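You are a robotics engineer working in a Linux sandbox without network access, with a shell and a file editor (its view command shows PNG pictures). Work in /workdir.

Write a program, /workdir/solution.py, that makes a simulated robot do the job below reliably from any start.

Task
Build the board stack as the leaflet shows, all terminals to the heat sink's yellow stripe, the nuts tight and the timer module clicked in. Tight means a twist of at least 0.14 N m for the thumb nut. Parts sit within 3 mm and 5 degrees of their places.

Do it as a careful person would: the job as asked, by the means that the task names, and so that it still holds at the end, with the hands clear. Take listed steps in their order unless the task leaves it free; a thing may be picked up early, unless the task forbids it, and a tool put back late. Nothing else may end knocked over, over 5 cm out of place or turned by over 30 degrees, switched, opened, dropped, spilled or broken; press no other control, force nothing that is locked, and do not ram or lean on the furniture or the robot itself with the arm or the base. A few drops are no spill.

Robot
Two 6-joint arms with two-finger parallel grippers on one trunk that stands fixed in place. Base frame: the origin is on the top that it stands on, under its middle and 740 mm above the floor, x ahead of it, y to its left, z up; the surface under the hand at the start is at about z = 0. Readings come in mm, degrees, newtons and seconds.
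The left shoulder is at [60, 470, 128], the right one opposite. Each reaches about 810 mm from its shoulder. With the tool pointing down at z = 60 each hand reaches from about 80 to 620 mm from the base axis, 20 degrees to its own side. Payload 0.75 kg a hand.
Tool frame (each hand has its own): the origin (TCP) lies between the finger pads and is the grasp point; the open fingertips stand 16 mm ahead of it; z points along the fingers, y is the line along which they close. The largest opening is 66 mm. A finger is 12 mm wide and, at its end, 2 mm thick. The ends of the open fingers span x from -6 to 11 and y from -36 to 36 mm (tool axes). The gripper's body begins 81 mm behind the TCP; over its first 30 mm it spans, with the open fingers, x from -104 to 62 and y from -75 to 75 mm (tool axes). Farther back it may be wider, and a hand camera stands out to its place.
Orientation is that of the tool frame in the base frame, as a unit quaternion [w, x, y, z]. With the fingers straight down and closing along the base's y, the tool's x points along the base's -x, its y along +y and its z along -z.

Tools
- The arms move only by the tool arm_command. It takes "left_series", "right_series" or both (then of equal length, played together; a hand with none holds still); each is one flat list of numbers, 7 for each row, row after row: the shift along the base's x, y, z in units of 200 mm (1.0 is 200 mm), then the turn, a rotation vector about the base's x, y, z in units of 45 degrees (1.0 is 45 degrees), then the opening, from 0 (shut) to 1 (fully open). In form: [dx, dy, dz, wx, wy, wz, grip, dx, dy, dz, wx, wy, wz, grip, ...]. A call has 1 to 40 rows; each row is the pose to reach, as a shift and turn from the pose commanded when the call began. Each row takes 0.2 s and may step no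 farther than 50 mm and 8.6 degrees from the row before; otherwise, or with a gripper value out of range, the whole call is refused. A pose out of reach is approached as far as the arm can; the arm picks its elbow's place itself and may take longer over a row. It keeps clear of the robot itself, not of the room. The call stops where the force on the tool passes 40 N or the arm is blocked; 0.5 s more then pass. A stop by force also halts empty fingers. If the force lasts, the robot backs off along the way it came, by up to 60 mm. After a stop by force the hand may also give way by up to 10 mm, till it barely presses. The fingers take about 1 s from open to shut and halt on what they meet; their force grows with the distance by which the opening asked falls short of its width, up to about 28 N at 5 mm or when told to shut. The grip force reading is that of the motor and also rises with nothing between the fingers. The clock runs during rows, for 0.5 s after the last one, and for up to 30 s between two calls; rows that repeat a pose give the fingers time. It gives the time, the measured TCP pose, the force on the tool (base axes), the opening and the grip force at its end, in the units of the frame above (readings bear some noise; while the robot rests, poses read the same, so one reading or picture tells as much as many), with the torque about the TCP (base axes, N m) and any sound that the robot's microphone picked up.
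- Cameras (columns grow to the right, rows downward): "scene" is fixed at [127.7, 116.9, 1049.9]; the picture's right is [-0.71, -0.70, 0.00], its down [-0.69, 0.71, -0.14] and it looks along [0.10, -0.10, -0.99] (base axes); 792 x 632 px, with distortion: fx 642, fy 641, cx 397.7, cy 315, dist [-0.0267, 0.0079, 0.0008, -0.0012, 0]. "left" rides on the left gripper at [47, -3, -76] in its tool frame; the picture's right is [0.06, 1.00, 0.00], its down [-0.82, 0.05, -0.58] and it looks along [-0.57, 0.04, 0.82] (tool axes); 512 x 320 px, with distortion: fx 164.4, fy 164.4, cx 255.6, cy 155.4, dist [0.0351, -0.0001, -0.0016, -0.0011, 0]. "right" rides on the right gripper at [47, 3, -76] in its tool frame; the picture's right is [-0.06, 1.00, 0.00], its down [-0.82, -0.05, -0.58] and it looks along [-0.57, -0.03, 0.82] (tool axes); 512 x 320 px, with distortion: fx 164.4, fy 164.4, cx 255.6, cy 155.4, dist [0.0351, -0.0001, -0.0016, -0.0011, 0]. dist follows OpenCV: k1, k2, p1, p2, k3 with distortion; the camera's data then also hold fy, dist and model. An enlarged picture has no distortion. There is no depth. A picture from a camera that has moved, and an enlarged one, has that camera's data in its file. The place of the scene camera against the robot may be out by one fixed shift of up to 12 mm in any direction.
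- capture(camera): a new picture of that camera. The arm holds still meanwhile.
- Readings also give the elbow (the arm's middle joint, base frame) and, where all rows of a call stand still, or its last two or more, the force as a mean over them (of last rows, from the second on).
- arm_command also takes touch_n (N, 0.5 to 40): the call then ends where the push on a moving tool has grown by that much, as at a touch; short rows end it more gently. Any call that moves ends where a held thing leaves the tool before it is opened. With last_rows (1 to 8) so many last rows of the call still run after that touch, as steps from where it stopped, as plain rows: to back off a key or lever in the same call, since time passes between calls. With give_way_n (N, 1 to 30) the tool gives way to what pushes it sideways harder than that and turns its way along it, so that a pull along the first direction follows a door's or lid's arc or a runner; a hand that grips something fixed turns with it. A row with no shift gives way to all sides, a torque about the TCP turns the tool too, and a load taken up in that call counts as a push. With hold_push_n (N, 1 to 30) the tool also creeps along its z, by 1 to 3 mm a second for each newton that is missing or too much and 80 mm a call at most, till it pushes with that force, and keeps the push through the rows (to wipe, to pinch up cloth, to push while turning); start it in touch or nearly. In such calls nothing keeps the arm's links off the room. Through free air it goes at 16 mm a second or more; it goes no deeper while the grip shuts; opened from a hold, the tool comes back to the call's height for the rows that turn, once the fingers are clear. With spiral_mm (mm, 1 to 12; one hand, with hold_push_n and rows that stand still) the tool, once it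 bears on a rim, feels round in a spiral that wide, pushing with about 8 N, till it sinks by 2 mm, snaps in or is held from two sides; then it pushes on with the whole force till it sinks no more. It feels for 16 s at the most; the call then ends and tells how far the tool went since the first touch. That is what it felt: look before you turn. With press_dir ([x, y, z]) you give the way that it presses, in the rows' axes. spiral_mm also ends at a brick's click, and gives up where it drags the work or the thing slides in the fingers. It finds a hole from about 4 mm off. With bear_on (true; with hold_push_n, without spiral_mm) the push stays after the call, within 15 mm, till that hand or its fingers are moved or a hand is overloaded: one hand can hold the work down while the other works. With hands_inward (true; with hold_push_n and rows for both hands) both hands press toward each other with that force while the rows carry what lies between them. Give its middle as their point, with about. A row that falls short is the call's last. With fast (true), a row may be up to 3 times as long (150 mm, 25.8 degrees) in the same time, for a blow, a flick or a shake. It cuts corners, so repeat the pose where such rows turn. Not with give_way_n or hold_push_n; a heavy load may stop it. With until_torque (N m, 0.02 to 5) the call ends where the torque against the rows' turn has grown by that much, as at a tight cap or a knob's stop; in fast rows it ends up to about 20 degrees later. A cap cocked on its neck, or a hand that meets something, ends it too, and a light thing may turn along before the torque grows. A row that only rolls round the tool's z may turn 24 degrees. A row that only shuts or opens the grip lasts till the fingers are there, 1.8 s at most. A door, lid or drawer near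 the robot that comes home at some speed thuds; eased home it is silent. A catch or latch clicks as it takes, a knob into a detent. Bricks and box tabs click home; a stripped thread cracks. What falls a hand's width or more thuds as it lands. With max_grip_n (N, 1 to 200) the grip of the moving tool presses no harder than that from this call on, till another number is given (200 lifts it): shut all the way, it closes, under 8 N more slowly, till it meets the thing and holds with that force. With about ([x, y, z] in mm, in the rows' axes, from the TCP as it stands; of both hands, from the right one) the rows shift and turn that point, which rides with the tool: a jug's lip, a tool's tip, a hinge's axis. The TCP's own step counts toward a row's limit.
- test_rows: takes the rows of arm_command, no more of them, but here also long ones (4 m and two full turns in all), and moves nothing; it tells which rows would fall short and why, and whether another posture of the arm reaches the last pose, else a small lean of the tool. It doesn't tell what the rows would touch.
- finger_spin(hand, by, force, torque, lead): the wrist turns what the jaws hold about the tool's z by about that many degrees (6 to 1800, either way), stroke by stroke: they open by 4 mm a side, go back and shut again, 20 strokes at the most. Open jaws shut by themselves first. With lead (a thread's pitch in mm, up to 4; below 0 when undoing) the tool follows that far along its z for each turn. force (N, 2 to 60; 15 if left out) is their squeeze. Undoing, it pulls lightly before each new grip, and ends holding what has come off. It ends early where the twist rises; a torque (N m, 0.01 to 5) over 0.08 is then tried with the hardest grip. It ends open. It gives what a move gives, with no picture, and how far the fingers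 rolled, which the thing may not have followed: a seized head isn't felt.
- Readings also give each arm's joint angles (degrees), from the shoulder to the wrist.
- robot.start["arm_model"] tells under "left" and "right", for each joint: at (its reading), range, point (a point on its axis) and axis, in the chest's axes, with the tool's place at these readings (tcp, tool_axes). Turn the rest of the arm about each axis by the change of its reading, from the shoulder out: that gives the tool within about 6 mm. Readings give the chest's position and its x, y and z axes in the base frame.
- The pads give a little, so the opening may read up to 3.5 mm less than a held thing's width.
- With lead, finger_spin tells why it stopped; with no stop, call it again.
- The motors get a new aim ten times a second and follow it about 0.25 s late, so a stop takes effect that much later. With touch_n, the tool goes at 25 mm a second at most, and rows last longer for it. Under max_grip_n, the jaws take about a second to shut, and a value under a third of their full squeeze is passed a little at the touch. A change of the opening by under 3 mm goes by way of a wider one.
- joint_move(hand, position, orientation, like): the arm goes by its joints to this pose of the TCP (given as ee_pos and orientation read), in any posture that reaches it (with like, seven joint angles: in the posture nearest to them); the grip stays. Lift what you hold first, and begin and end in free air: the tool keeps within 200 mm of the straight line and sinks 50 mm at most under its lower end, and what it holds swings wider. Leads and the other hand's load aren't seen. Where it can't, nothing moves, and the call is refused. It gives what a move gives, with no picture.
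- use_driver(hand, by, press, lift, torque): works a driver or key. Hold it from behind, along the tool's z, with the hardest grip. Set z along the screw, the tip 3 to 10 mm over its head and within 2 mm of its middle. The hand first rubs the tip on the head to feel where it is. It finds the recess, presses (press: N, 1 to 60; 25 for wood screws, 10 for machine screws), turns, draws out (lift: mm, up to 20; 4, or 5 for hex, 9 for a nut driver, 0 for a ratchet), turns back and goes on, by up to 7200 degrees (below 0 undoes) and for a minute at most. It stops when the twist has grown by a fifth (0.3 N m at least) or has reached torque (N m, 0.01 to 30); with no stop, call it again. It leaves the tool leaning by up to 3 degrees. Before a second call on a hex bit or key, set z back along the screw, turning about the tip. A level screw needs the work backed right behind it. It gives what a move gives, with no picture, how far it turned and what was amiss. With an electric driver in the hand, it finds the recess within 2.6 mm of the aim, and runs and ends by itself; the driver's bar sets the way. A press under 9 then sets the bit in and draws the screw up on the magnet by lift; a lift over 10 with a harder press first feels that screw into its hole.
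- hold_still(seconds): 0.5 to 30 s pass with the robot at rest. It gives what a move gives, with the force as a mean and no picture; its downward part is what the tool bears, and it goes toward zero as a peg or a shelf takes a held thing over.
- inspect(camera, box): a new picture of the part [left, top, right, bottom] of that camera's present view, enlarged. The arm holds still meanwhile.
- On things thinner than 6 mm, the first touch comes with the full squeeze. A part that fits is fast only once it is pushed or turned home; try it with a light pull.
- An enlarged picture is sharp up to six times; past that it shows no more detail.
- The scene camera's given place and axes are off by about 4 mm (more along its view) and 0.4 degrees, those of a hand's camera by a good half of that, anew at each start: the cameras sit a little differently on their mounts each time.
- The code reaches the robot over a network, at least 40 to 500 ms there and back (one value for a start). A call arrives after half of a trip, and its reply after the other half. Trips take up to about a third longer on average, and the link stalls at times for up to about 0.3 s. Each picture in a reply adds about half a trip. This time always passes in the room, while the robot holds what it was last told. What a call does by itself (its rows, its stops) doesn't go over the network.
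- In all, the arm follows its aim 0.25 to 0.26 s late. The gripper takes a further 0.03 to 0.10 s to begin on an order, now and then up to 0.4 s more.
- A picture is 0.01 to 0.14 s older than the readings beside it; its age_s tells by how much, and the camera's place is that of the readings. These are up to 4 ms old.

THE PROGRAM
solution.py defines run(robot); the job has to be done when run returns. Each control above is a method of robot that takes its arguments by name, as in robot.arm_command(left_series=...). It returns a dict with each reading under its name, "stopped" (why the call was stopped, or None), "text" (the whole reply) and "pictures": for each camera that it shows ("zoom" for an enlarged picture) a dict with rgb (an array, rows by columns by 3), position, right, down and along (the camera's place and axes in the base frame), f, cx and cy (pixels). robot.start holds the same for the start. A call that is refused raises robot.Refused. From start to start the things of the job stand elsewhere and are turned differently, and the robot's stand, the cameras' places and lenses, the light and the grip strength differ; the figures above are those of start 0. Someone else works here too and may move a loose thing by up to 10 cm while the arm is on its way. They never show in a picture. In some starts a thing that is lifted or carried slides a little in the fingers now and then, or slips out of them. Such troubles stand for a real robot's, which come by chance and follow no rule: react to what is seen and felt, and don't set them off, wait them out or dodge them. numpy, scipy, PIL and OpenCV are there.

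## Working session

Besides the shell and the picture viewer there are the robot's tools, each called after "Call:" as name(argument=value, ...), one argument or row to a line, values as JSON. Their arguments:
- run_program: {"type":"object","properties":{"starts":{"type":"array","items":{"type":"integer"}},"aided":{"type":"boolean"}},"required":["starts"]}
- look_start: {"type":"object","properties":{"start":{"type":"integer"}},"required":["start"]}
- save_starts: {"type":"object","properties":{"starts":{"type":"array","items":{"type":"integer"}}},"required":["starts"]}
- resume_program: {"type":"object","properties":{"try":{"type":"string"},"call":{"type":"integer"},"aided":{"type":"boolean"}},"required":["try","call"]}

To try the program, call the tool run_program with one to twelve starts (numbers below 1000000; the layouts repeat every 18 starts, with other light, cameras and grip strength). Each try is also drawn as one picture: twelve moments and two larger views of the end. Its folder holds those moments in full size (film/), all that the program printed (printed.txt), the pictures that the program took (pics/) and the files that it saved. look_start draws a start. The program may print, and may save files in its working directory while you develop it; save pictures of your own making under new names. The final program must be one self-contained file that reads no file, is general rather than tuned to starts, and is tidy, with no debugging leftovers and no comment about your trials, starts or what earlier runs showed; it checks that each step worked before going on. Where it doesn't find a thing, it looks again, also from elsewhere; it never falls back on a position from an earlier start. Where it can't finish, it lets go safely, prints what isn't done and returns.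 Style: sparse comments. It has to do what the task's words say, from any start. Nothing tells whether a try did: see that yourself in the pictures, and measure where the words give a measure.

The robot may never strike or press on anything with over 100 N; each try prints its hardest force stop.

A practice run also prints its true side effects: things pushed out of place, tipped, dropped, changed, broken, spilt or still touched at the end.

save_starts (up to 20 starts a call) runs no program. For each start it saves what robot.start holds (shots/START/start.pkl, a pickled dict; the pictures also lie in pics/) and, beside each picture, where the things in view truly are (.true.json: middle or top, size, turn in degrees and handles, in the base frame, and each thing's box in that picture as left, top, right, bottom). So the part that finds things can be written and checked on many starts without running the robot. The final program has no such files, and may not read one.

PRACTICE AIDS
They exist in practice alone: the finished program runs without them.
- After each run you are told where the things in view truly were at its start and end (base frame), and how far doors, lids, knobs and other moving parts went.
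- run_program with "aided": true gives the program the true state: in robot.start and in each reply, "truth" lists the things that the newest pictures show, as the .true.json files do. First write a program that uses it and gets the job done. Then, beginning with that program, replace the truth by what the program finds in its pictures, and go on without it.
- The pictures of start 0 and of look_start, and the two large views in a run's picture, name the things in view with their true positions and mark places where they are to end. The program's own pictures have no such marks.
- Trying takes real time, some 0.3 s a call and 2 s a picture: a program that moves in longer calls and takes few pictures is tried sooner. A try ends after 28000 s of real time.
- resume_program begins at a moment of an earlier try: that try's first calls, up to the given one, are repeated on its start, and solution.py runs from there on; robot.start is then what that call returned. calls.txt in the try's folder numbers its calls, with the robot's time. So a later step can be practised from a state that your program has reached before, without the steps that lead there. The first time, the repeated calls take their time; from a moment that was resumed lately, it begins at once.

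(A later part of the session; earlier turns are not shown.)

View /workdir/tmp/a.png

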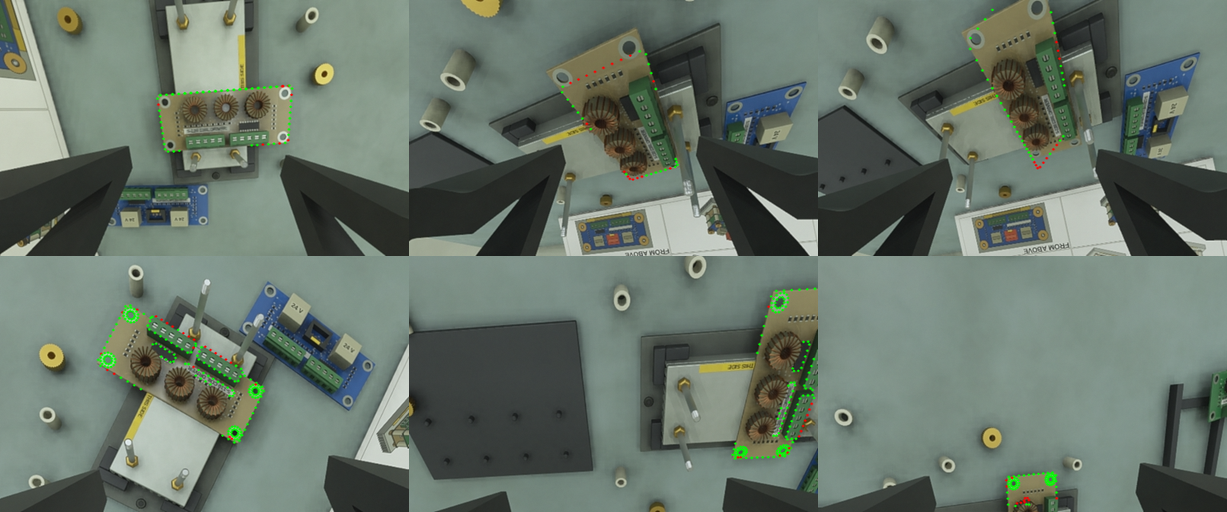

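```bash
cd /workdir; ls; wc -l src/*.py; cat build.sh; cat src/0*.py src/10_math.py src/20_shape.py src/25_parts.py
```

```text
__pycache__
build.sh
dev
mont.py
pics
runs
shots
solution.py
src
start0
tmp
  108 src/10_math.py
   98 src/20_shape.py
  212 src/25_parts.py
  139 src/30_view.py
  308 src/35_spot.py
   42 src/40_kin.py
  325 src/45_arm.py
  271 src/50_world.py
  547 src/60_job.py
 2050 total
#!/bin/bash
cd /workdir; cat src/[0-8]*.py "$@" > solution.py; python3 -m py_compile solution.py
"""Builds the board stack: three boards, eight spacers, four thumb nuts and the timer module.

Lengths are in mm. A pose is a 4x4 matrix. Parts are located by fitting their edges in the
hand cameras' pictures; the same fits calibrate the arms as the job goes on.
"""
import contextlib
import functools
import itertools

import cv2
import numpy as np
from scipy.spatial import ConvexHull
from scipy.spatial.transform import Rotation

HANDS = ("left", "right")
SIDE = {"left": 1, "right": -1}
EX, EY, EZ = np.eye(3)
norm = np.linalg.norm


class Trouble(Exception):
    """A step did not work; it may at another try."""


class Mistake(Trouble):
    """A part is not where it was thought to be."""


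class Slip(Trouble):
    """A part has left the fingers."""

    def __init__(self, kind):
        super().__init__(f"the {kind.name} has fallen")
        self.kind = kind


class Lost(Exception):
    """The job cannot go on."""


# ---------------------------------------------------------------- geometry

def unit(v):
    v = np.asarray(v, float)
    return v / (norm(v, axis=-1, keepdims=True) + 1e-12)


def rot(v):
    return cv2.Rodrigues(np.asarray(v, float))[0]


def rotvec(R):
    return Rotation.from_matrix(R).as_rotvec()


def turn(axis, degrees):
    return rot(np.asarray(axis) * np.radians(degrees))


def swing(a, b):
    """The least rotation that takes direction a to direction b."""
    c = np.cross(a, b)
    return rot(unit(c) * np.arctan2(norm(c), np.dot(a, b)))


def angle(a, b):
    return np.degrees(np.arccos(np.clip(unit(a) @ unit(b), -1, 1)))


def heading(v):
    return np.degrees(np.arctan2(v[1], v[0]))


def pose(p=(0, 0, 0), R=np.eye(3)):
    T = np.eye(4)
    T[:3, :3], T[:3, 3] = R, p
    return T


def inv(T):
    return pose(-T[:3, :3].T @ T[:3, 3], T[:3, :3].T)


def apply(T, X):
    return np.asarray(X, float) @ T[:3, :3].T + T[:3, 3]


def shifted(T, d):
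    return pose(T[:3, 3] + d, T[:3, :3])


def nudged(T, x):
    return pose(T[:3, 3] + x[:3], rot(x[3:]) @ T[:3, :3])


def offset(A, B):
    """The shift and turn x for which nudged(B, x) is A."""
    return np.r_[A[:3, 3] - B[:3, 3], rotvec(A[:3, :3] @ B[:3, :3].T)]


def around(p, reach):
    """The corners of a box that reaches so far from p."""
    return np.asarray(p) + np.array(list(itertools.product((-1, 1), repeat=3))) * reach


DOWN = np.diag([-1.0, 1.0, -1.0])


# ---------------------------------------------------------------- shapes

class Shape:
    """Boxes, upright cylinders and flat marks. Edges are sampled with an outward direction
    and a tone: 1 where the inside is brighter, -1 where darker, 0 where unknown. An edge
    with a facing counts only when it is seen from that side. Edges are sharp within slack."""

    def __init__(self, slack=0.3):
        self.slack = slack
        self.boxes, self.cylinders, self.wedges, self.sides, self.edges = [], [], [], [], []

    def add_edge(self, X, along, out, tone=0, facing=0):
        self.edges.append(np.c_[X, 0 * X + along, 0 * X + out, np.full(len(X), tone), 0 * X + facing])

    def line(self, a, b, out, n, tone=0, facing=0):
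        a, b = np.array(a, float), np.array(b, float)
        self.add_edge(a + np.outer((np.arange(n) + 0.5) / n, b - a), unit(b - a), out, tone, facing)

    def rect(self, x, y, z, lx, ly, nx, ny, tone=0, far_only=False):
        centre, u, v = np.array([x, y, z]), EX * lx / 2, EY * ly / 2
        for side, span, n in ((v, u, nx), (-v, u, nx), (u, v, ny), (-u, v, ny)):
            self.line(centre + side - span, centre + side + span, unit(side), n, tone, -side * far_only)

    def ring(self, x, y, z, r, n, tone=0, facing=0):
        a = (np.arange(n) + 0.5) * 2 * np.pi / n
        out = np.c_[np.cos(a), np.sin(a), 0 * a]
        self.add_edge(out * r + (x, y, z), np.cross(EZ, out), out, tone, facing)

    def box(self, x, y, z0, z1, lx, ly, n=0):
        self.boxes.append(((x - lx / 2, y - ly / 2, z0), (x + lx / 2, y + ly / 2, z1)))
        for sx, sy in itertools.product((-1, 1), repeat=2) if n else ():
            corner = x + sx * lx / 2, y + sy * ly / 2
            self.line((*corner, z0), (*corner, z1), (sx, sy, 0), n)

    def cylinder(self, x, y, z0, z1, r, n=0):
        self.cylinders.append((x, y, z0, z1, r))
        self.sides += [(x, y, z0 + (z1 - z0) * (i + 0.5) / n, r) for i in range(n)]

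    def include(self, other, at):
        x, y, z = at
        self.boxes += [tuple(np.add(b, at)) for b in other.boxes]
        self.cylinders += [tuple(np.add(c, (x, y, z, z, 0))) for c in other.cylinders]
        self.sides += [tuple(np.add(s, (x, y, z, 0))) for s in other.sides]
        self.edges += [e + np.r_[at, np.zeros(10)] for e in other.edges]

    def samples(self, eye):
        """Rows of point, tangent, outward direction, tone and facing, as seen from eye."""
        rows = list(self.edges)
        if self.sides:
            S = np.array(self.sides)
            d = (eye - S[:, :3]) * (1, 1, 0)
            c = np.minimum(S[:, 3] / (norm(d, axis=1) + 1e-9), 1)[:, None]
            for s in (-1, 1):
                out = unit(d) * c + s * np.cross(EZ, unit(d)) * np.sqrt(1 - c * c)
                rows.append(np.c_[S[:, :3] + out * S[:, 3:], np.tile(EZ, (len(S), 1)), out, np.zeros((len(S), 4))])
        return np.vstack(rows)

    def hides(self, X, eye, grow=-0.15):
        """Which of the points the solids hide from eye."""
        D = eye - X
        X, D = X.T.copy()[:, None], np.where(np.abs(D) < 1e-6, 1e-6, D).T.copy()[:, None]
        hidden = np.zeros(X.shape[2], bool)
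        if self.boxes:
            low, high = np.array(self.boxes).transpose(1, 2, 0)[..., None]
            a, b = (low - grow - X) / D, (high + grow - X) / D
            hidden |= crosses(np.minimum(a, b).max(0), np.maximum(a, b).min(0)).any(0)
        if self.cylinders:
            x, y, z0, z1, r = np.array(self.cylinders).T[..., None]
            x, y = X[0] - x, X[1] - y
            dd, pd = D[0] ** 2 + D[1] ** 2, x * D[0] + y * D[1]
            root = np.sqrt(np.maximum(pd * pd - dd * (x * x + y * y - (r + grow) ** 2), 0))
            a, b = (z0 - grow - X[2]) / D[2], (z1 + grow - X[2]) / D[2]
            hidden |= crosses(np.maximum((-pd - root) / dd, np.minimum(a, b)),
                              np.minimum((-pd + root) / dd, np.maximum(a, b))).any(0)
        for planes in self.wedges:
            rate = planes[:, :3] @ D[:, 0] + 1e-9
            t = (grow - planes[:, 3:] - planes[:, :3] @ X[:, 0]) / rate
            hidden |= crosses(np.where(rate < 0, t, 0).max(0), np.where(rate > 0, t, 1).min(0))
        return hidden

    def depth(self, X):
        """Distance of the points from the boxes and cylinders; negative inside."""
        X = np.asarray(X, float).T.copy()[:, None]
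        outside = []
        if self.boxes:
            low, high = np.array(self.boxes).transpose(1, 2, 0)[..., None]
            outside.append(np.maximum(low - X, X - high))
        if self.cylinders:
            x, y, z0, z1, r = np.array(self.cylinders).T[..., None]
            outside.append(np.array([np.hypot(X[0] - x, X[1] - y) - r, np.maximum(z0 - X[2], X[2] - z1)]))
        depths = [(norm(np.maximum(d, 0), axis=0) + np.minimum(d.max(0), 0)).min(0) for d in outside]
        return np.min([np.full(X.shape[2], 1e6), *depths], 0)


def crosses(enter, leave):
    return np.maximum(enter, 0) < np.minimum(leave, 1)


# The heat sink's frame lies on the table, x along it, the yellow stripe towards -y. A board's
# frame lies in its upper face, the terminals towards -y. Small parts have theirs in the middle.
STUDS = [(-63, 22), (-63, -22), (63, 22), (63, -22)]
SINK_TOP, STANDOFF_TOP, STUD_TOP = 23.5, 32.0, 94.0
PCB, SPACER_LENGTH, PITCH, TIGHT = 2.2, 24.0, 1.0, 0.14
FITTINGS_X, SOCKET_Y, SOCKET_TOP = (-32, 0, 32), 12.0, 7.0
FINGERTIP, FULL_OPENING = np.array([3.5, 0.0, 16.0]), 66.0
TIMER_SEAT = pose((0, SOCKET_Y, SOCKET_TOP + 8))
LEAFLET_LEAN = 31.5
BENCH_HALF = (600, 385)


def sink_shape():
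    s = Shape()
    s.box(0, 0, 0, 3, 200, 110)
    s.rect(0, 0, 0.3, 200, 110, 24, 14, -1)
    s.rect(0, 0, 3, 200, 110, 24, 14, -1, far_only=True)
    s.box(0, 0, 3, SINK_TOP, 155.7, 73.5)
    s.rect(0, 0, SINK_TOP, 155.7, 73.5, 24, 12, 1)
    s.rect(0, -33.3, SINK_TOP, 99.7, 6.5, 16, 3)
    for x, y in STUDS:
        s.box(np.sign(x) * 74, np.sign(y) * 33, 3, 12, 28, 28)
        s.cylinder(x, y, SINK_TOP, STANDOFF_TOP, 5.5)
        s.cylinder(x, y, STANDOFF_TOP, STUD_TOP - 1, 2.8, 20)
    return s


def board_shape(fittings):
    s = Shape()
    s.box(0, 0, -PCB, 0, 140, 58)
    s.rect(0, 0, 0, 140, 58, 22, 10, far_only=True)
    s.rect(0, 0, -PCB, 140, 58, 22, 10)
    s.rect(-21, -8.5, 0, 50.3, 5.7, 10, 2, 1)
    s.rect(25, -7.7, 1, 22, 7.5, 5, 2, -1)
    for x, y in STUDS:
        s.ring(x, y, 0, 6.05, 14, 1)
        s.ring(x, y, 0, 3.45, 10)
    for x in (-23.5, 23.5):
        s.box(x, -20.3, 0, 11.7, 41.2, 12.6)
        s.rect(x, -20.3, 11.7, 41.2, 12.6, 8, 3)
    for x, fitting in zip(FITTINGS_X, fittings):
        if fitting == "coil":
            s.cylinder(x, 12, 0, 15, 13)
        elif fitting == "relay":
            s.box(x, 12, 0, 15.7, 21.9, 21.9)
            s.rect(x, 12, 15.7, 21.9, 21.9, 5, 5, 1)
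        else:
            s.box(x, SOCKET_Y, 0, SOCKET_TOP, 25, 19)
            s.rect(x, SOCKET_Y, SOCKET_TOP, 25, 19, 6, 5)
            s.rect(x, 4, SOCKET_TOP, 10.2, 2.9, 5, 2, 1)
    return s


def spacer_shape():
    s = Shape()
    s.cylinder(0, 0, -11.3, 11.3, 6.17, 12)
    for end in (-1, 1):
        s.ring(0, 0, 12 * end, 6.18, 28)
        s.ring(0, 0, 11.3 * end, 3.48, 14, facing=end * EZ)
    return s


def nut_shape():
    s = Shape(slack=0.9)
    s.cylinder(0, 0, -1.7, 7, 9.65, 6)
    s.cylinder(0, 0, -7, -1.7, 6, 3)
    for z, r, n, tone in ((7, 9.65, 47, 0), (-1.7, 9.65, 47, 0), (-7, 6, 28, 0), (7, 3.3, 22, 0), (-7, 3.3, 22, 0)):
        s.ring(0, 0, z, r, n, tone)
    return s


def timer_shape():
    s = Shape(slack=0.7)
    s.box(0, 0, -7.7, 13.7, 25.8, 20.8, 7)
    s.rect(0, 0, 13.7, 25.8, 20.8, 12, 10)
    s.rect(0, 0, -7.7, 25.8, 20.8, 12, 10)
    s.rect(0, -8.95, 14.2, 10.2, 3.7, 8, 4)
    for x in (-5.1, 5.1):
        s.line((x, -10.8, -4), (x, -10.8, 14), (x, 0, 0), 6)
    s.box(0, 0, -14, -8, 17, 10)
    return s


def stud_tip_shape():
    s = Shape()
    s.cylinder(0, 0, -6.5, -1, 2.95, 8)
    s.ring(0, 0, -1, 2.95, 12)
    s.ring(0, 0, 0, 2.05, 30)
    return s


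def fingertips_shape(gap):
    s = Shape()
    for side in (-1, 1):
        tip = FINGERTIP + side * (gap / 2 - 0.13) * EY
        near, far, inward = tip + 4.86 * EX, tip - 4.86 * EX, -side * EY
        s.line(far, near, inward, 12, -1)
        s.line(near + side * 2.23 * EY, near + (3.9, side * 11.26, -20), EZ, 14, -1)
        s.line(far, far + (-7.16, side * 1.98, -20), inward, 14, -1)
    return s


def finger_section(back):
    """A finger's middle and half width in x, and its inner and outer face, so far back from its tip."""
    return FINGERTIP[0] - 0.08 * back, min(4.9 + 0.28 * back, 24), 0.1 * back, min(2.1 + 0.45 * back, 27)


def fingers_shape(gap):
    s = Shape()
    sections = [(16 - back, *finger_section(back)) for back in (0, 55, 80)]
    for side in (-1, 1):
        corners = [(x + dx, side * (gap / 2 + y), z) for z, x, half, *faces in sections for dx in (-half, half) for y in faces]
        s.wedges.append(np.unique(ConvexHull(corners).equations.round(4), axis=0))
    s.box(0, 0, -110, -70, 60, 150)
    return s


@functools.cache
def gripper_balls(gap):
    """Rows of x, y, z and radius that cover the gripper; the first two are its camera."""
    balls = [(53, 0, -79, 15), (35, 0, -84, 9), (-50, 0, -135, 16)]
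    for back in (1.2, 3.5, 6.5, 10, 15, 21, 28, 36, 45, 55, 66):
        x, half, inner, outer = finger_section(back)
        r = (outer - inner) / 2
        for side, across in itertools.product((-1, 1), (-1, 0, 1)):
            balls.append((x + across * (half - 0.7 * r), side * (gap / 2 + inner + r), 16 - back, r))
    balls += [(x, y, -97, 18) for x in (-10, 12) for y in range(-63, 64, 18)]
    balls += [(x, y, z, 21) for x, z in ((-80, -135), (-97, -124)) for y in (-10, 10)]
    balls += [(0, 0, z, 38) for z in (-135, -170, -205)]
    return np.array(balls, float)


def leaflet_shape():
    """The sheet, in a frame at the middle of its foot with z up the page."""
    s = Shape()
    s.box(5, 0, 0, 300, 10, 424)
    return s


def stands_shape(shoulders):
    """The trunk, which leans back, and the arms' stands."""
    s = Shape()
    s.cylinder(0, 0, 0, 56, 54)
    s.cylinder(0, 0, 56, 100, 39)
    for z in range(100, 500, 40):
        s.cylinder(20 - 0.35 * z, 0, z, z + 40, 25 + z / 40)
    for x, y, _ in shoulders:
        s.cylinder(x, y, 0, 22, 100)
        s.cylinder(x, y, 22, 200, 66)
        s.box(x - 140, y, 0, 70, 130, 130)
    return s


def wall_shape():
    """The wall behind the bench, to whose middle the heat sink's nest is screwed."""
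    s = Shape()
    s.box(0, BENCH_HALF[1] + 200, 0, 1000, 2000, 400)
    return s


class Kind:
    """A sort of part: its box from low to high, the point where the pads take it, its widths
    along x and y at that point, and the room that the open fingers leave round it."""

    def __init__(self, name, shape, low, high, grip, widths, room, fittings=()):
        self.name, self.shape, self.widths, self.room, self.fittings = name, shape, widths, room, fittings
        self.grip, self.foot, self.top = np.array(grip, float), -low[2], high[2]
        self.is_board, self.is_round = bool(fittings), widths[0] == widths[1]
        self.spins = range(0, 360, 15 if self.is_round else 180 if self.is_board else 90)
        grid = np.array(list(itertools.product(*(np.linspace(a, b, 2 + int((b - a) / 12))
                                                 for a, b in zip(low, high)))))
        if self.is_round:
            grid = np.array([turn(EZ, a) @ (high[0], 0, z) for a in range(0, 360, 30) for z in (low[2], high[2])])
        self.hull, self.radius = grid, norm(grid, axis=1).max()

    def width(self, direction):
        return self.widths[int(abs(direction[1]) > abs(direction[0]))]


def board_kind(name, fittings, far_face, height):
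    return Kind(name, board_shape(fittings), (-70, -29, -PCB), (70, 29, 16),
                (0, (far_face - 26.6) / 2, height), (140, far_face + 26.6), 18, fittings)


SINK, STUD_TIP, LEAFLET, WALL = sink_shape(), stud_tip_shape(), leaflet_shape(), wall_shape()
TAN = board_kind("tan board", ("coil", "coil", "coil"), 25, 9.0)
GREEN = board_kind("green board", ("coil", "relay", "coil"), 23, 9.0)
BLUE = board_kind("blue board", ("relay", "socket", "relay"), 21.5, 7.0)
SPACER = Kind("spacer", spacer_shape(), (-6, -6, -12), (6, 6, 12), (0, 0, 4), (12, 12), 16)
NUT = Kind("thumb nut", nut_shape(), (-10, -10, -7), (10, 10, 7), (0, 0, 4), (20, 20), 14)
TIMER = Kind("timer module", timer_shape(), (-13, -10.5, -14), (13, 10.5, 14), (0, 0, 5), (26, 21), 20)


class Part:
    def __init__(self, kind, T):
        self.kind, self.T, self.home = kind, T, T
        self.fitted, self.tries, self.bad_holds = False, 0, []

    @property
    def p(self):
        return self.T[:3, 3]

    def covers(self, other):
        """Whether the other part would lie inside this one."""
        return self.kind.shape.depth(apply(inv(self.T), [other.p]))[0] < 5

    def hides(self, p, view):
        """Whether the part is on the view's line of sight through p."""
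        eye, beyond = apply(inv(self.T), [view.T[:3, 3], view.at_height(view.project(p), -5)])
        return self.kind.shape.hides(beyond[None], eye, 3)[0]

cat: 'src/0*.py': No such file or directory
```

```bash
cd /workdir; cat src/30_view.py src/35_spot.py
```

```text
# ---------------------------------------------------------------- pictures

def camera_pose(picture):
    R = np.array([picture["right"], picture["down"], picture["along"]]).T
    return pose(picture["position"], Rotation.from_matrix(R).as_matrix())


def pick_pixels(image, uv):
    uv = uv.astype(np.float32)
    return cv2.remap(image, uv[..., 0], uv[..., 1], cv2.INTER_LINEAR, borderMode=cv2.BORDER_REPLICATE)


class View:
    """An undistorted picture, the camera's pose T and the things known to stand in the way."""

    def __init__(self, picture, T, blockers=()):
        self.picture, self.rgb = picture, np.asarray(picture["rgb"])
        self.f, self.centre = picture["f"], np.array([picture["cx"], picture["cy"]])
        self.T, self.blockers = T, list(blockers)
        self.size = np.array(self.rgb.shape[1::-1])
        level = cv2.GaussianBlur(self.rgb.astype(np.float32), (0, 0), 0.8) / 120
        grey = level.mean(2, keepdims=True)
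        self.tones = np.dstack([grey, 1.5 * (level - grey)])

    @staticmethod
    def pixels(picture, T, X):
        P = apply(inv(T), X)
        return P[..., :2] / np.maximum(P[..., 2:], 1) * picture["f"] + (picture["cx"], picture["cy"])

    def project(self, X):
        return self.pixels(self.picture, self.T, X)

    def rays(self, uv):
        xy = (np.asarray(uv, float) - self.centre) / self.f
        return unit(np.concatenate([xy, np.ones_like(xy[..., :1])], -1) @ self.T[:3, :3].T)

    def at_height(self, uv, z):
        d = self.rays(uv)
        return self.T[:3, 3] + d * (z - self.T[2, 3]) / np.minimum(d[..., 2:], -1e-3)

    def scale(self, p):
        """Pixels to the mm at p."""
        return self.f / max(apply(inv(self.T), p)[2], 1)

    def shows(self, X, margin=3):
        X = np.atleast_2d(X)
        uv = self.project(X)
        seen = ((uv > margin) & (uv < self.size - 1 - margin)).all(1)
        for shape, T, grow in self.blockers:
            seen[seen] = ~shape.hides(apply(inv(T), X[seen]), apply(inv(T), self.T[:3, 3]), grow)
        return seen

    def outline(self, shape, T):
        """The visible edge samples: their numbers, points, pixels, outward normals and tones."""
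        eye = apply(inv(T), self.T[:3, 3])
        S = shape.samples(eye)
        sight = unit(eye - S[:, :3])
        facing = ((sight * S[:, 10:]).sum(1) >= 0) & (np.abs((sight * S[:, 3:6]).sum(1)) < 0.992)
        index = np.flatnonzero(facing & self.shows(apply(T, S[:, :3])))
        index = index[~shape.hides(S[index, :3], eye)]
        S = S[index]
        X = apply(T, S[:, :3])
        uv = self.project(X)
        normal = unit(self.project(X + 0.01 * S[:, 3:6] @ T[:3, :3].T) - uv)[:, ::-1] * (1, -1)
        out = self.project(X + 0.01 * S[:, 6:9] @ T[:3, :3].T) - uv
        normal *= np.where((normal * out).sum(1) < 0, -1, 1)[:, None]
        return index, X, uv, normal, S[:, 9]

    def contrast(self, uv, normal, tone, half=1.0):
        """Strength of an edge across the normals at the pixels uv[sample, candidate]."""
        n = half * normal[:, None]
        step = pick_pixels(self.tones, uv - n) - pick_pixels(self.tones, uv + n)
        return norm(step, axis=2) * (step[..., 0] * tone[:, None] >= 0)

    def find_edges(self, uv, normal, tone, reach):
        """For each sample, how far along its normal the likeliest edge lies, and its strength."""
        s = np.arange(-np.ceil(reach) - 1, np.ceil(reach) + 1.1, 0.5)
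        g = self.contrast(uv[:, None] + s[:, None] * normal[:, None], normal, tone)
        peak = (g[:, 1:-1] >= g[:, :-2]) & (g[:, 1:-1] > g[:, 2:]) & (g[:, 1:-1] > 0.025)
        score = peak * g[:, 1:-1] / (g[:, 1:-1] + 0.1) * np.exp(-0.7 * (s[1:-1] / reach) ** 2)
        i, k = np.arange(len(uv)), score.argmax(1) + 1
        a, b, c = g[i, k - 1], g[i, k], g[i, k + 1]
        fine = np.clip(0.25 * (a - c) / np.minimum(a - 2 * b + c, -1e-9), -0.25, 0.25)
        return s[k] + fine, b * peak[i, k - 1]

    def slide(self, shape, T, reach):
        """T shifted across the view, by up to reach mm, to where the outline matches best."""
        _, X, uv, normal, tone = self.outline(shape, T)
        if len(X) < 8:
            return T
        scale = self.f / apply(inv(self.T), X)[:, 2]
        step = max(1.5 / np.median(scale), reach / 16)
        g = np.arange(-reach, reach + step / 2, step)
        moves = np.stack(np.meshgrid(g, g), -1).reshape(-1, 2)
        at = uv[:, None] + scale[:, None, None] * moves
        half = max(1.0, 0.7 * step * np.median(scale))
        across = self.contrast(at, normal, tone, half)
        along = self.contrast(at, normal[:, ::-1] * (1, -1), 0 * tone, half)
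        g = np.maximum(across - along, 0)
        score = (g / (g + 0.1)).mean(0) * (1 - 0.08 * (moves ** 2).sum(1) / reach ** 2)
        return shifted(T, self.T[:3, :2] @ moves[score.argmax()])


class Fit:
    """A shape's pose fitted to its edges in some views.

    spread is how far the pose may lie from the guess: three shifts (mm) and three turns
    (degrees), along the given axes. share is the part of the outline that found an edge."""

    def __init__(self, views, shape, guess, spread, reach=2.0, start=None, axes=np.eye(3)):
        self.T = guess if start is None else start
        weight = np.kron(np.eye(2), axes.T) / np.r_[spread[:3], np.radians(spread[3:])][:, None]
        prior = weight.T @ weight
        self.info, self.share, self.count = prior, 0.0, 0
        for fraction in (1, 0.7, 0.5, 0.3, 0.2, 0.1, 0, 0):
            rows = [r for r in (self.match(v, shape, reach * fraction) for v in views) if r]
            if not rows:
                return
            J, miss, strength, window = (np.concatenate(c) for c in zip(*rows))
            pull, x = offset(guess, self.T), np.zeros(6)
            for _ in range(4):
                left = miss - J @ x
                w = strength / (strength + 0.08) / (1 + (left / (0.3 * window)) ** 2) ** 2 / (0.45 * window) ** 2
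                self.info = J.T @ (w[:, None] * J) + prior
                x = np.linalg.solve(self.info, J.T @ (w * miss) + prior @ pull)
            self.T = nudged(self.T, x)
        good = (strength > 0.035) & (np.abs(miss - J @ x) < 0.45 * window)
        self.count, self.share = int(good.sum()), float(good.mean())

    def match(self, view, shape, reach):
        _, X, uv, normal, tone = view.outline(shape, self.T)
        if len(X) < 6:
            return None
        P = apply(inv(view.T), X)
        window = max(2.2, max(reach, shape.slack) * view.f / np.median(P[:, 2]))
        miss, strength = view.find_edges(uv, normal, tone, window)
        g = np.c_[normal, -(normal * P[:, :2]).sum(1) / P[:, 2]] * view.f / P[:, 2:] @ view.T[:3, :3].T
        return np.c_[g, np.cross(X - self.T[:3, 3], g)], miss, strength, np.full(len(X), window)

# ---------------------------------------------------------------- finding things

def straightened(picture):
    K = np.array([[picture["f"], 0, picture["cx"]], [0, picture["f"], picture["cy"]], [0, 0, 1]])
    lens = K.copy()
    lens[1, 1] = picture.get("fy", picture["f"])
    dist = np.array(picture.get("dist", np.zeros(5)), float)
    return {**picture, "rgb": cv2.undistort(np.asarray(picture["rgb"]), lens, dist, None, K)}


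def grid_points(xs, ys, z=0.0):
    return np.stack(np.meshgrid(xs, ys, [z]), -1).reshape(-1, 3).astype(float)


CELL, PATCH = 4, 170
TABLE = grid_points(np.arange(-140, 660, CELL), np.arange(-600, 600, CELL))


@functools.cache
def board_patches(kind, step):
    """Points on a board's bare ends, terminals and fittings by the name of their colour, and points round it."""
    def points(z, *patches):
        return np.vstack([grid_points(*(np.linspace(c - r, c + r, int(2 * r / step) + 1) for c, r in ((x, w), (y, h))), z)
                          for x, y, w, h in patches])

    patches = {kind: points(0, (-59, 0, 9, 24), (59, 0, 9, 24)), "terminals": points(11, (0, -20, 42, 5))}
    for name in {"coil", "relay"} & set(kind.fittings):
        patches[name] = points(15, *[(x, 12, 9, 9) for x, f in zip(FITTINGS_X, kind.fittings) if f == name])
    return patches, points(0, (-82, 0, 6, 25), (82, 0, 6, 25), (0, 42, 60, 4), (0, -44, 60, 4))


@functools.cache
def board_pattern(kind, yaw):
    """Kernels that weigh a plan view for each of the board's colours."""
    def kernel(X):
        x, y, _ = turn(EZ, yaw) @ X.T
        return (np.histogram2d(y, x, [np.arange(-25.5, 26) * CELL] * 2)[0] / len(X)).astype(np.float32)

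    patches, rim = board_patches(kind, 1)
    return [(name, kernel(X) - kernel(rim)) for name, X in patches.items()]


def table_colour(views):
    """The commonest light, greyish colour where the views meet the table."""
    X = grid_points(np.arange(40, 420, 6), np.arange(-420, 420, 6))
    rgb = np.vstack([v.rgb[tuple(v.project(X[v.shows(X)]).astype(int).T[::-1])] for v in views]) + 1.0
    hue = np.log(rgb[:, ::2] / rgb[:, 1:2])
    keep = (rgb[:, 1] > 0.6 * np.percentile(rgb[:, 1], 90)) & (np.abs(hue) < 0.35).all(1)
    rgb, hue = rgb[keep], hue[keep]
    centre = np.median(hue[hue[:, 0] <= np.percentile(hue[:, 0], 60)], 0)
    for _ in range(4):
        near = norm(hue - centre, axis=1) < 0.05
        centre = hue[near].mean(0)
    return np.median(rgb[near], 0)


class Blob:
    """A patch of a mask: its middle at a given height, and its size (mm) across the view."""

    def __init__(self, view, pixels, z):
        self.pixels = pixels
        self.p = view.at_height(pixels.mean(0), z)
        ray = self.p - view.T[:3, 3]
        flat = (view.rays(pixels) * norm(ray) @ swing(EZ, unit(ray) + 1e-6))[:, :2]
        self.area = len(pixels) / view.scale(self.p) ** 2 * (unit(ray) @ view.T[:3, 2])
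        self.width, self.length = np.sort(cv2.minAreaRect(flat.astype(np.float32))[1]) + 1 / view.scale(self.p)
        centre, (u, v), yaw = cv2.minAreaRect(view.at_height(pixels, z)[:, :2].astype(np.float32))
        self.footprint = pose([*centre, z], turn(EZ, yaw + 90 * (u < v)))
        self.span = max(u, v), min(u, v)
        self.whole = (pixels.min(0) > 0).all() and (pixels.max(0) < view.size - 1).all()


class Colours:
    """A view's colours against the table's: red and blue as log ratios to green, and lightness."""

    def __init__(self, view, table):
        self.view = view
        level = np.log((cv2.GaussianBlur(view.rgb.astype(np.float32), (0, 0), 0.6) / table + 0.04) / 1.04)
        level = level.astype(np.float32)
        self.red, self.blue = level[..., 0] - level[..., 1], level[..., 2] - level[..., 1]
        self.light = level.max(2)
        self.grain = float(np.clip(view.scale(view.at_height(view.size / 2, 0)), 0.4, 12))
        red, blue, light = self.red, self.blue, self.light
        self.bare = (np.abs(red) < 0.05) & (np.abs(blue) < 0.1) & (light > -0.5)
        self.dark = (light < -0.55) & (np.hypot(red, blue) < 0.22)
        self.yellow = (blue < -0.55) & (red > 0.05) & (red < 0.42) & (light > -0.25)
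        self.gleam = light - self.background(light)
        self.pale = (red - self.background(red) > 0.035) & (red < 0.17) & (np.abs(blue + 0.04) < 0.12) & (self.gleam > -0.15)
        green = (red < -0.12) & (blue < -0.12) & (light > -1.2)
        self.masks = {TAN: (red > 0.11) & (red < 0.36) & (blue < -0.1) & (blue > -0.55) & (light > -0.6),
                      GREEN: green,
                      BLUE: (blue > 0.2) & (red < 0) & (light > -0.5),
                      "terminals": green,
                      "coil": (red > 0.16) & (light < -0.1),
                      "relay": (red > 0.03) & (red < 0.2) & (blue < -0.05) & (light > -0.3),
                      SPACER: self.pale,
                      NUT: (blue < -0.36) & (red > 0.1) & (red < 0.45) & (light > -0.95),
                      TIMER: (red > 0.47) & (light > -0.45)}

    def background(self, channel):
        size = (int(70 * self.grain) | 1,) * 2
        weight = self.bare.astype(np.float32)
        return cv2.blur(channel * weight, size) / (cv2.blur(weight, size) + 0.01)

    def share(self, mask, X):
        """Which of the points show the mask; nan where they are out of sight."""
        seen = self.view.shows(X)
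        out = np.full(len(X), np.nan)
        out[seen] = mask[tuple(np.round(self.view.project(X[seen])).astype(int).T[::-1])]
        return out

    def blobs(self, mask, z, close=0.0, least=20):
        mask = mask.astype(np.uint8)
        for operation, mm in ((cv2.MORPH_OPEN, 0.8), (cv2.MORPH_CLOSE, close)):
            k = int(mm * self.grain) | 1
            mask = cv2.morphologyEx(mask, operation, cv2.getStructuringElement(cv2.MORPH_ELLIPSE, (k, k)))
        count, labels, stats, _ = cv2.connectedComponentsWithStats(mask)
        return [Blob(self.view, np.argwhere(labels == i)[:, ::-1], z) for i in range(1, count)
                if stats[i, cv2.CC_STAT_AREA] > max(6, 0.3 * least * self.grain ** 2)]

    def on_colour(self, blob):
        """Whether the blob is ringed by strong colour, as print on a thing is."""
        ways = np.array([turn(EZ, a)[:2, 0] for a in range(0, 360, 15)])
        ring = blob.pixels[(blob.pixels @ ways.T).argmax(0)] + ways * (1 + self.view.scale(blob.p))
        return (pick_pixels(np.hypot(self.red, self.blue), ring[None]) > 0.2).mean() > 0.5

    def stripes(self):
        return [b.footprint for b in self.blobs(self.yellow | (self.blue < -0.3) & (self.red > 0.05) & (self.light > -0.1), SINK_TOP, 7)
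                if 60 < b.span[0] < 125 and b.span[1] < 20]

    def boards(self, possible):
        """Where each board's pattern of colours fits best, with how well it does."""
        seen = TABLE[self.view.shows(TABLE + 10 * EZ)]
        if not len(seen):
            return []
        xs, ys = (np.arange(a - 20, b + 21, CELL) for a, b in zip(seen.min(0)[:2], seen.max(0)[:2]))
        X = grid_points(xs, ys)
        layers = {name: np.nan_to_num(self.share(self.masks[name], X + z * EZ)).reshape(len(ys), -1).astype(np.float32)
                  for name, z in ((TAN, 8), (GREEN, 8), (BLUE, 10), ("terminals", 16), ("coil", 19), ("relay", 21))}
        allowed, found = possible(X + 10 * EZ), []
        for kind in (TAN, GREEN, BLUE):
            if min(layers[kind].sum(), layers["terminals"].sum()) < 12:
                continue
            scores = []
            for yaw in range(0, 360, 10):
                ends, terminals, *fittings = (np.maximum(cv2.filter2D(layers[name], -1, kernel, borderType=0), 0)
                                              for name, kernel in board_pattern(kind, yaw))
                scores.append(((ends + 0.02) * terminals * np.mean(fittings, 0)).ravel() ** (1 / 3) * allowed)
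            yaw, at = np.unravel_index(np.argmax(scores), np.shape(scores))
            found.append((scores[yaw][at], Part(kind, pose(X[at] + 9 * EZ, turn(EZ, 10 * yaw)))))
        return sorted(found, key=lambda f: -f[0])

    def board_poses(self, kind, guess):
        """Poses near the guess, however turned, that best match the board's colours: a search by trial and refinement."""
        patches, rim = board_patches(kind, 7)
        blur = 2 * self.view.scale(guess)
        layers = {name: cv2.GaussianBlur(self.masks[name].astype(np.float32), (0, 0), blur) for name in patches}
        spread, chance = np.r_[15, 15, 25, np.radians([30, 30, 30])], np.random.default_rng(0)
        for yaw in range(0, 360, 60):
            best = np.zeros((1, 6))
            for scale in 0.68 ** np.arange(8):
                x = best[chance.integers(len(best), size=700)] + scale * spread * chance.normal(size=(700, 6))
                p, R = guess + x[:, :3] @ self.view.T[:3, :3].T, Rotation.from_rotvec(x[:, 3:]).as_matrix() @ turn(EZ, yaw)
                outside, *inside = (self.view.project(X @ R.transpose(0, 2, 1) + p[:, None]) for X in (rim, *patches.values()))
                score = sum(pick_pixels(layer, uv).mean(1) - pick_pixels(layer, outside).mean(1) / 2
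                            for layer, uv in zip(layers.values(), inside))
                best = x[np.argsort(-score)[:20]]
            yield score.max(), [pose(p[i], R[i]) for i in np.argsort(-score)[:8]]

    def newcomers(self, before, kind):
        """Where something that may be of this kind has turned up since the view before."""
        change = norm([self.red - before.red, self.blue - before.blue, self.light - before.light], axis=0)
        mask = (change > 0.1) & (~(self.bare | self.dark) if kind.is_board else self.masks[kind])
        blobs = self.blobs(cv2.medianBlur(mask.astype(np.uint8), 3), 0, kind.radius / 4)
        return [b.p for b in blobs if 0.15 < b.area / kind.radius ** 2 < 4 and b.length < 3 * kind.radius]

    def parts(self, possible):
        """Rough guesses at the parts in view, at places that possible(points) allows."""
        found, covered = [], np.zeros(self.red.shape, np.uint8)
        for score, part in self.boards(possible):
            if score > 0.3 and all(norm(part.p - other.p) > 55 for other in found):
                found.append(part)
                hull = self.view.project(apply(part.T, part.kind.hull * (1.05, 1.1, 1)))
                cv2.fillConvexPoly(covered, cv2.convexHull(hull.astype(np.int32)), 1)
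        for kind, area, length, width in ((TIMER, (260, 1150), 48, 15), (NUT, (130, 520), 31, 11), (SPACER, (45, 430), 36, 7)):
            for b in self.blobs(self.masks[kind], kind.foot + 2, 5 if kind is SPACER else 1.5, area[0]):
                u, v = b.pixels.T
                if not (area[0] < b.area < area[1] and b.length < length and b.width > width and b.whole):
                    continue
                if covered[v, u].mean() > 0.6 or not possible(b.p[None])[0]:
                    continue
                if kind is SPACER and (np.percentile(self.gleam[v, u], 90) < 0.1 or self.on_colour(b)):
                    continue
                found.append(Part(kind, pose(b.p)))
                cv2.fillConvexPoly(covered, cv2.convexHull(b.pixels.astype(np.int32)), 1)
        return found


def fit_sink(view, guess, doubt):
    """The best fit of the heat sink within about doubt mm of the guess."""
    spread, fits = np.repeat((doubt, doubt / 6), 3), []
    for up, x, y, z in sorted(itertools.product((0, -1, 1), repeat=4), key=norm)[:int(1.6 * doubt)]:
        start = nudged(guess, np.array([0, 0, up / 4, x / 700, y / 700, z / 600]) * doubt)
        fit = Fit([view], SINK, guess, spread, 1 + doubt / 10, view.slide(SINK, start, 1.3 * doubt))
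        fits.append(Fit([view], SINK, guess, 5 * spread, 1 + doubt / 30, fit.T))
        if fits[-1].share > 0.8:
            break
    return max(fits, key=lambda f: f.share)


def find_sink(colours):
    """The heat sink's pose, by the best fit to a yellow stripe in view, or None."""
    guesses = [stripe @ pose(R=turn(EZ, flip)) @ pose((0, 33.3, -SINK_TOP))
               for stripe in colours.stripes() for flip in (0, 180)]
    fit = max((fit_sink(colours.view, guess, 15) for guess in guesses), key=lambda f: f.count, default=None)
    if fit and fit.share > 0.55:
        return pose(colours.view.at_height(colours.view.project(fit.T[:3, 3]), 0), turn(EZ, heading(fit.T[:3, 0])))
    return None


def find_leaflet(all_colours, sink):
    """The pose of the leaflet: where a sheet's outline best parts pale from not pale."""
    lean = turn(EY, LEAFLET_LEAN)
    along, up = np.linspace(-200, 200, 21), np.linspace(10, 110, 6)
    inside = np.array([(0, y, 9) for y in along] + [(0, s * 202, z) for z in up for s in (-1, 1)]) @ lean.T
    outside = inside + np.array([(-14, 0, -8)] * len(along) + [(0, s * 20, 0) for _ in up for s in (-1, 1)])
    sheets = [c.pale & (c.light > 0.05) for c in all_colours]

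    def best(middle, reach, step, yaws):
        feet = middle + grid_points(*[np.arange(-reach, reach + 1, step)] * 2)
        scores = np.zeros((len(yaws), len(feet)))
        for (i, yaw), (c, sheet) in itertools.product(enumerate(yaws), zip(all_colours, sheets)):
            a, b = (c.share(sheet, (feet[:, None] + X @ turn(EZ, yaw).T).reshape(-1, 3)) for X in (inside, outside))
            scores[i] += np.nan_to_num(a - b).reshape(len(feet), -1).sum(1)
        i, k = np.nonzero(scores >= scores.max() - 1)
        return feet[k].mean(0), yaws[i].mean()

    foot, yaw = best(sink[:3, 3] + 200 * EX, 130, 13, np.arange(-15, 16, 5))
    foot, yaw = best(foot, 12, 4, yaw + np.arange(-4, 5, 2))
    return pose(foot, turn(EZ, yaw) @ lean)


def resting_poses(colours, kind, guess):
    """Groups of ways that a part may lie at a rough guess, the likely ones first."""
    def turned(R, z, yaws):
        return [pose(colours.view.at_height(pixel, floor + z), turn(EZ, yaw) @ R) for yaw in yaws]

    pixel, floor = colours.view.project(guess[:3, 3]), guess[2, 3] - kind.foot - 2
    floor *= floor > 12 + 12 * kind.is_board
    if kind.is_board:
        tilts = [(EZ, 0, 2), (EZ, 0, 16)] + [(a, s * d, 11) for a, d in ((EX, 17), (EY, 8), (EX + EY, 8), (EX - EY, 8))
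                                             for s in (-1, 1)]
        for yaw in heading(guess[:3, 0]) + np.array([0, 7, -7]):
            yield [T for axis, tilt, z in tilts for T in turned(turn(axis, tilt), z, [yaw])]
        for _, poses in sorted(colours.board_poses(kind, guess[:3, 3]), key=lambda found: -found[0]):
            yield poses
    elif kind is SPACER:
        yield turned(np.eye(3), 12, [0]) + turned(np.eye(3), 18, [0])
        yield [T for z in (6, 12) for T in turned(turn(EY, 90), z, range(0, 180, 20))]
        yield [T for tilt in (30, 60) for T in turned(turn(EY, tilt), 13, range(0, 360, 24))]
    elif kind is NUT:
        yield turned(np.eye(3), 9, [0]) + turned(turn(EY, 180), 9, [0])
        for tilts in ((50, 90), (25, 120, 150)):
            yield [T for tilt in tilts for T in turned(turn(EY, tilt), 10, range(0, 360, 24))]
    else:
        sides = ((EX, 90, 10.5), (EX, -90, 10.5), (EY, 90, 13), (EY, -90, 13), (EX, 180, 14))
        yield turned(np.eye(3), 14, range(0, 360, 20))
        yield [T for axis, tilt, z in sides for T in turned(turn(axis, tilt), z, range(0, 360, 30))]


def mark_shows(colours, T):
    """Whether the timer's yellow mark is where this pose puts it."""
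    X = np.array([(x, -9, 14.2) for x in (-3, 0, 3)] + [(x, -11, z) for x in (-2, 2) for z in (-2, 4, 10)])
    eye = apply(inv(T), colours.view.T[:3, 3])
    X = X[(unit(eye - X) * ([EZ] * 3 + [-EY] * 6)).sum(1) > 0.25]
    seen = colours.share((colours.blue < -0.5) & (colours.red < 0.45), apply(T, X)) if len(X) else np.zeros(0)
    if np.isfinite(seen).any():
        return np.nanmean(seen) > 0.6
    return np.nansum(colours.share(colours.yellow, apply(T, TIMER.hull * 0.8))) < 2


def fit_part(colours, kind, guess):
    """The best fit of a resting part near a rough guess, or None."""
    view, best = colours.view, None
    spread, reaches = ((15, 15, 10, 12, 12, 10), [5]) if kind.is_board else ((8, 8, 4, 1, 1, 20), [2, 0.6])
    for poses in resting_poses(colours, kind, guess):
        for T in poses:
            start = view.slide(kind.shape, T, 9)
            for reach in reaches:
                fit = Fit([view], kind.shape, T, spread, reach, start)
                if fit.share > 0.4:
                    fit = Fit([view], kind.shape, T, spread, reach / 2, fit.T)
                if (best and fit.share <= best.share) or apply(fit.T, kind.hull)[:, 2].min() < -3 - 6 * (kind is not SPACER):
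                    continue
                if kind is not TIMER or mark_shows(colours, fit.T):
                    best = fit
        if best and best.share > 0.75:
            break
    return best if best and best.share > 0.55 and best.count > 25 else None


def refit(view, kind, T, doubt, tilt=2.0):
    """The fit of a part that should be at T, within doubt mm and tilt degrees."""
    fits = [Fit([view], kind.shape, T, [doubt] * 3 + [tilt, tilt, 4], reach, start)
            for start in (T, view.slide(kind.shape, T, 1.5 * doubt)) for reach in (0.7, 2)]
    return max(fits, key=lambda f: f.share)
```

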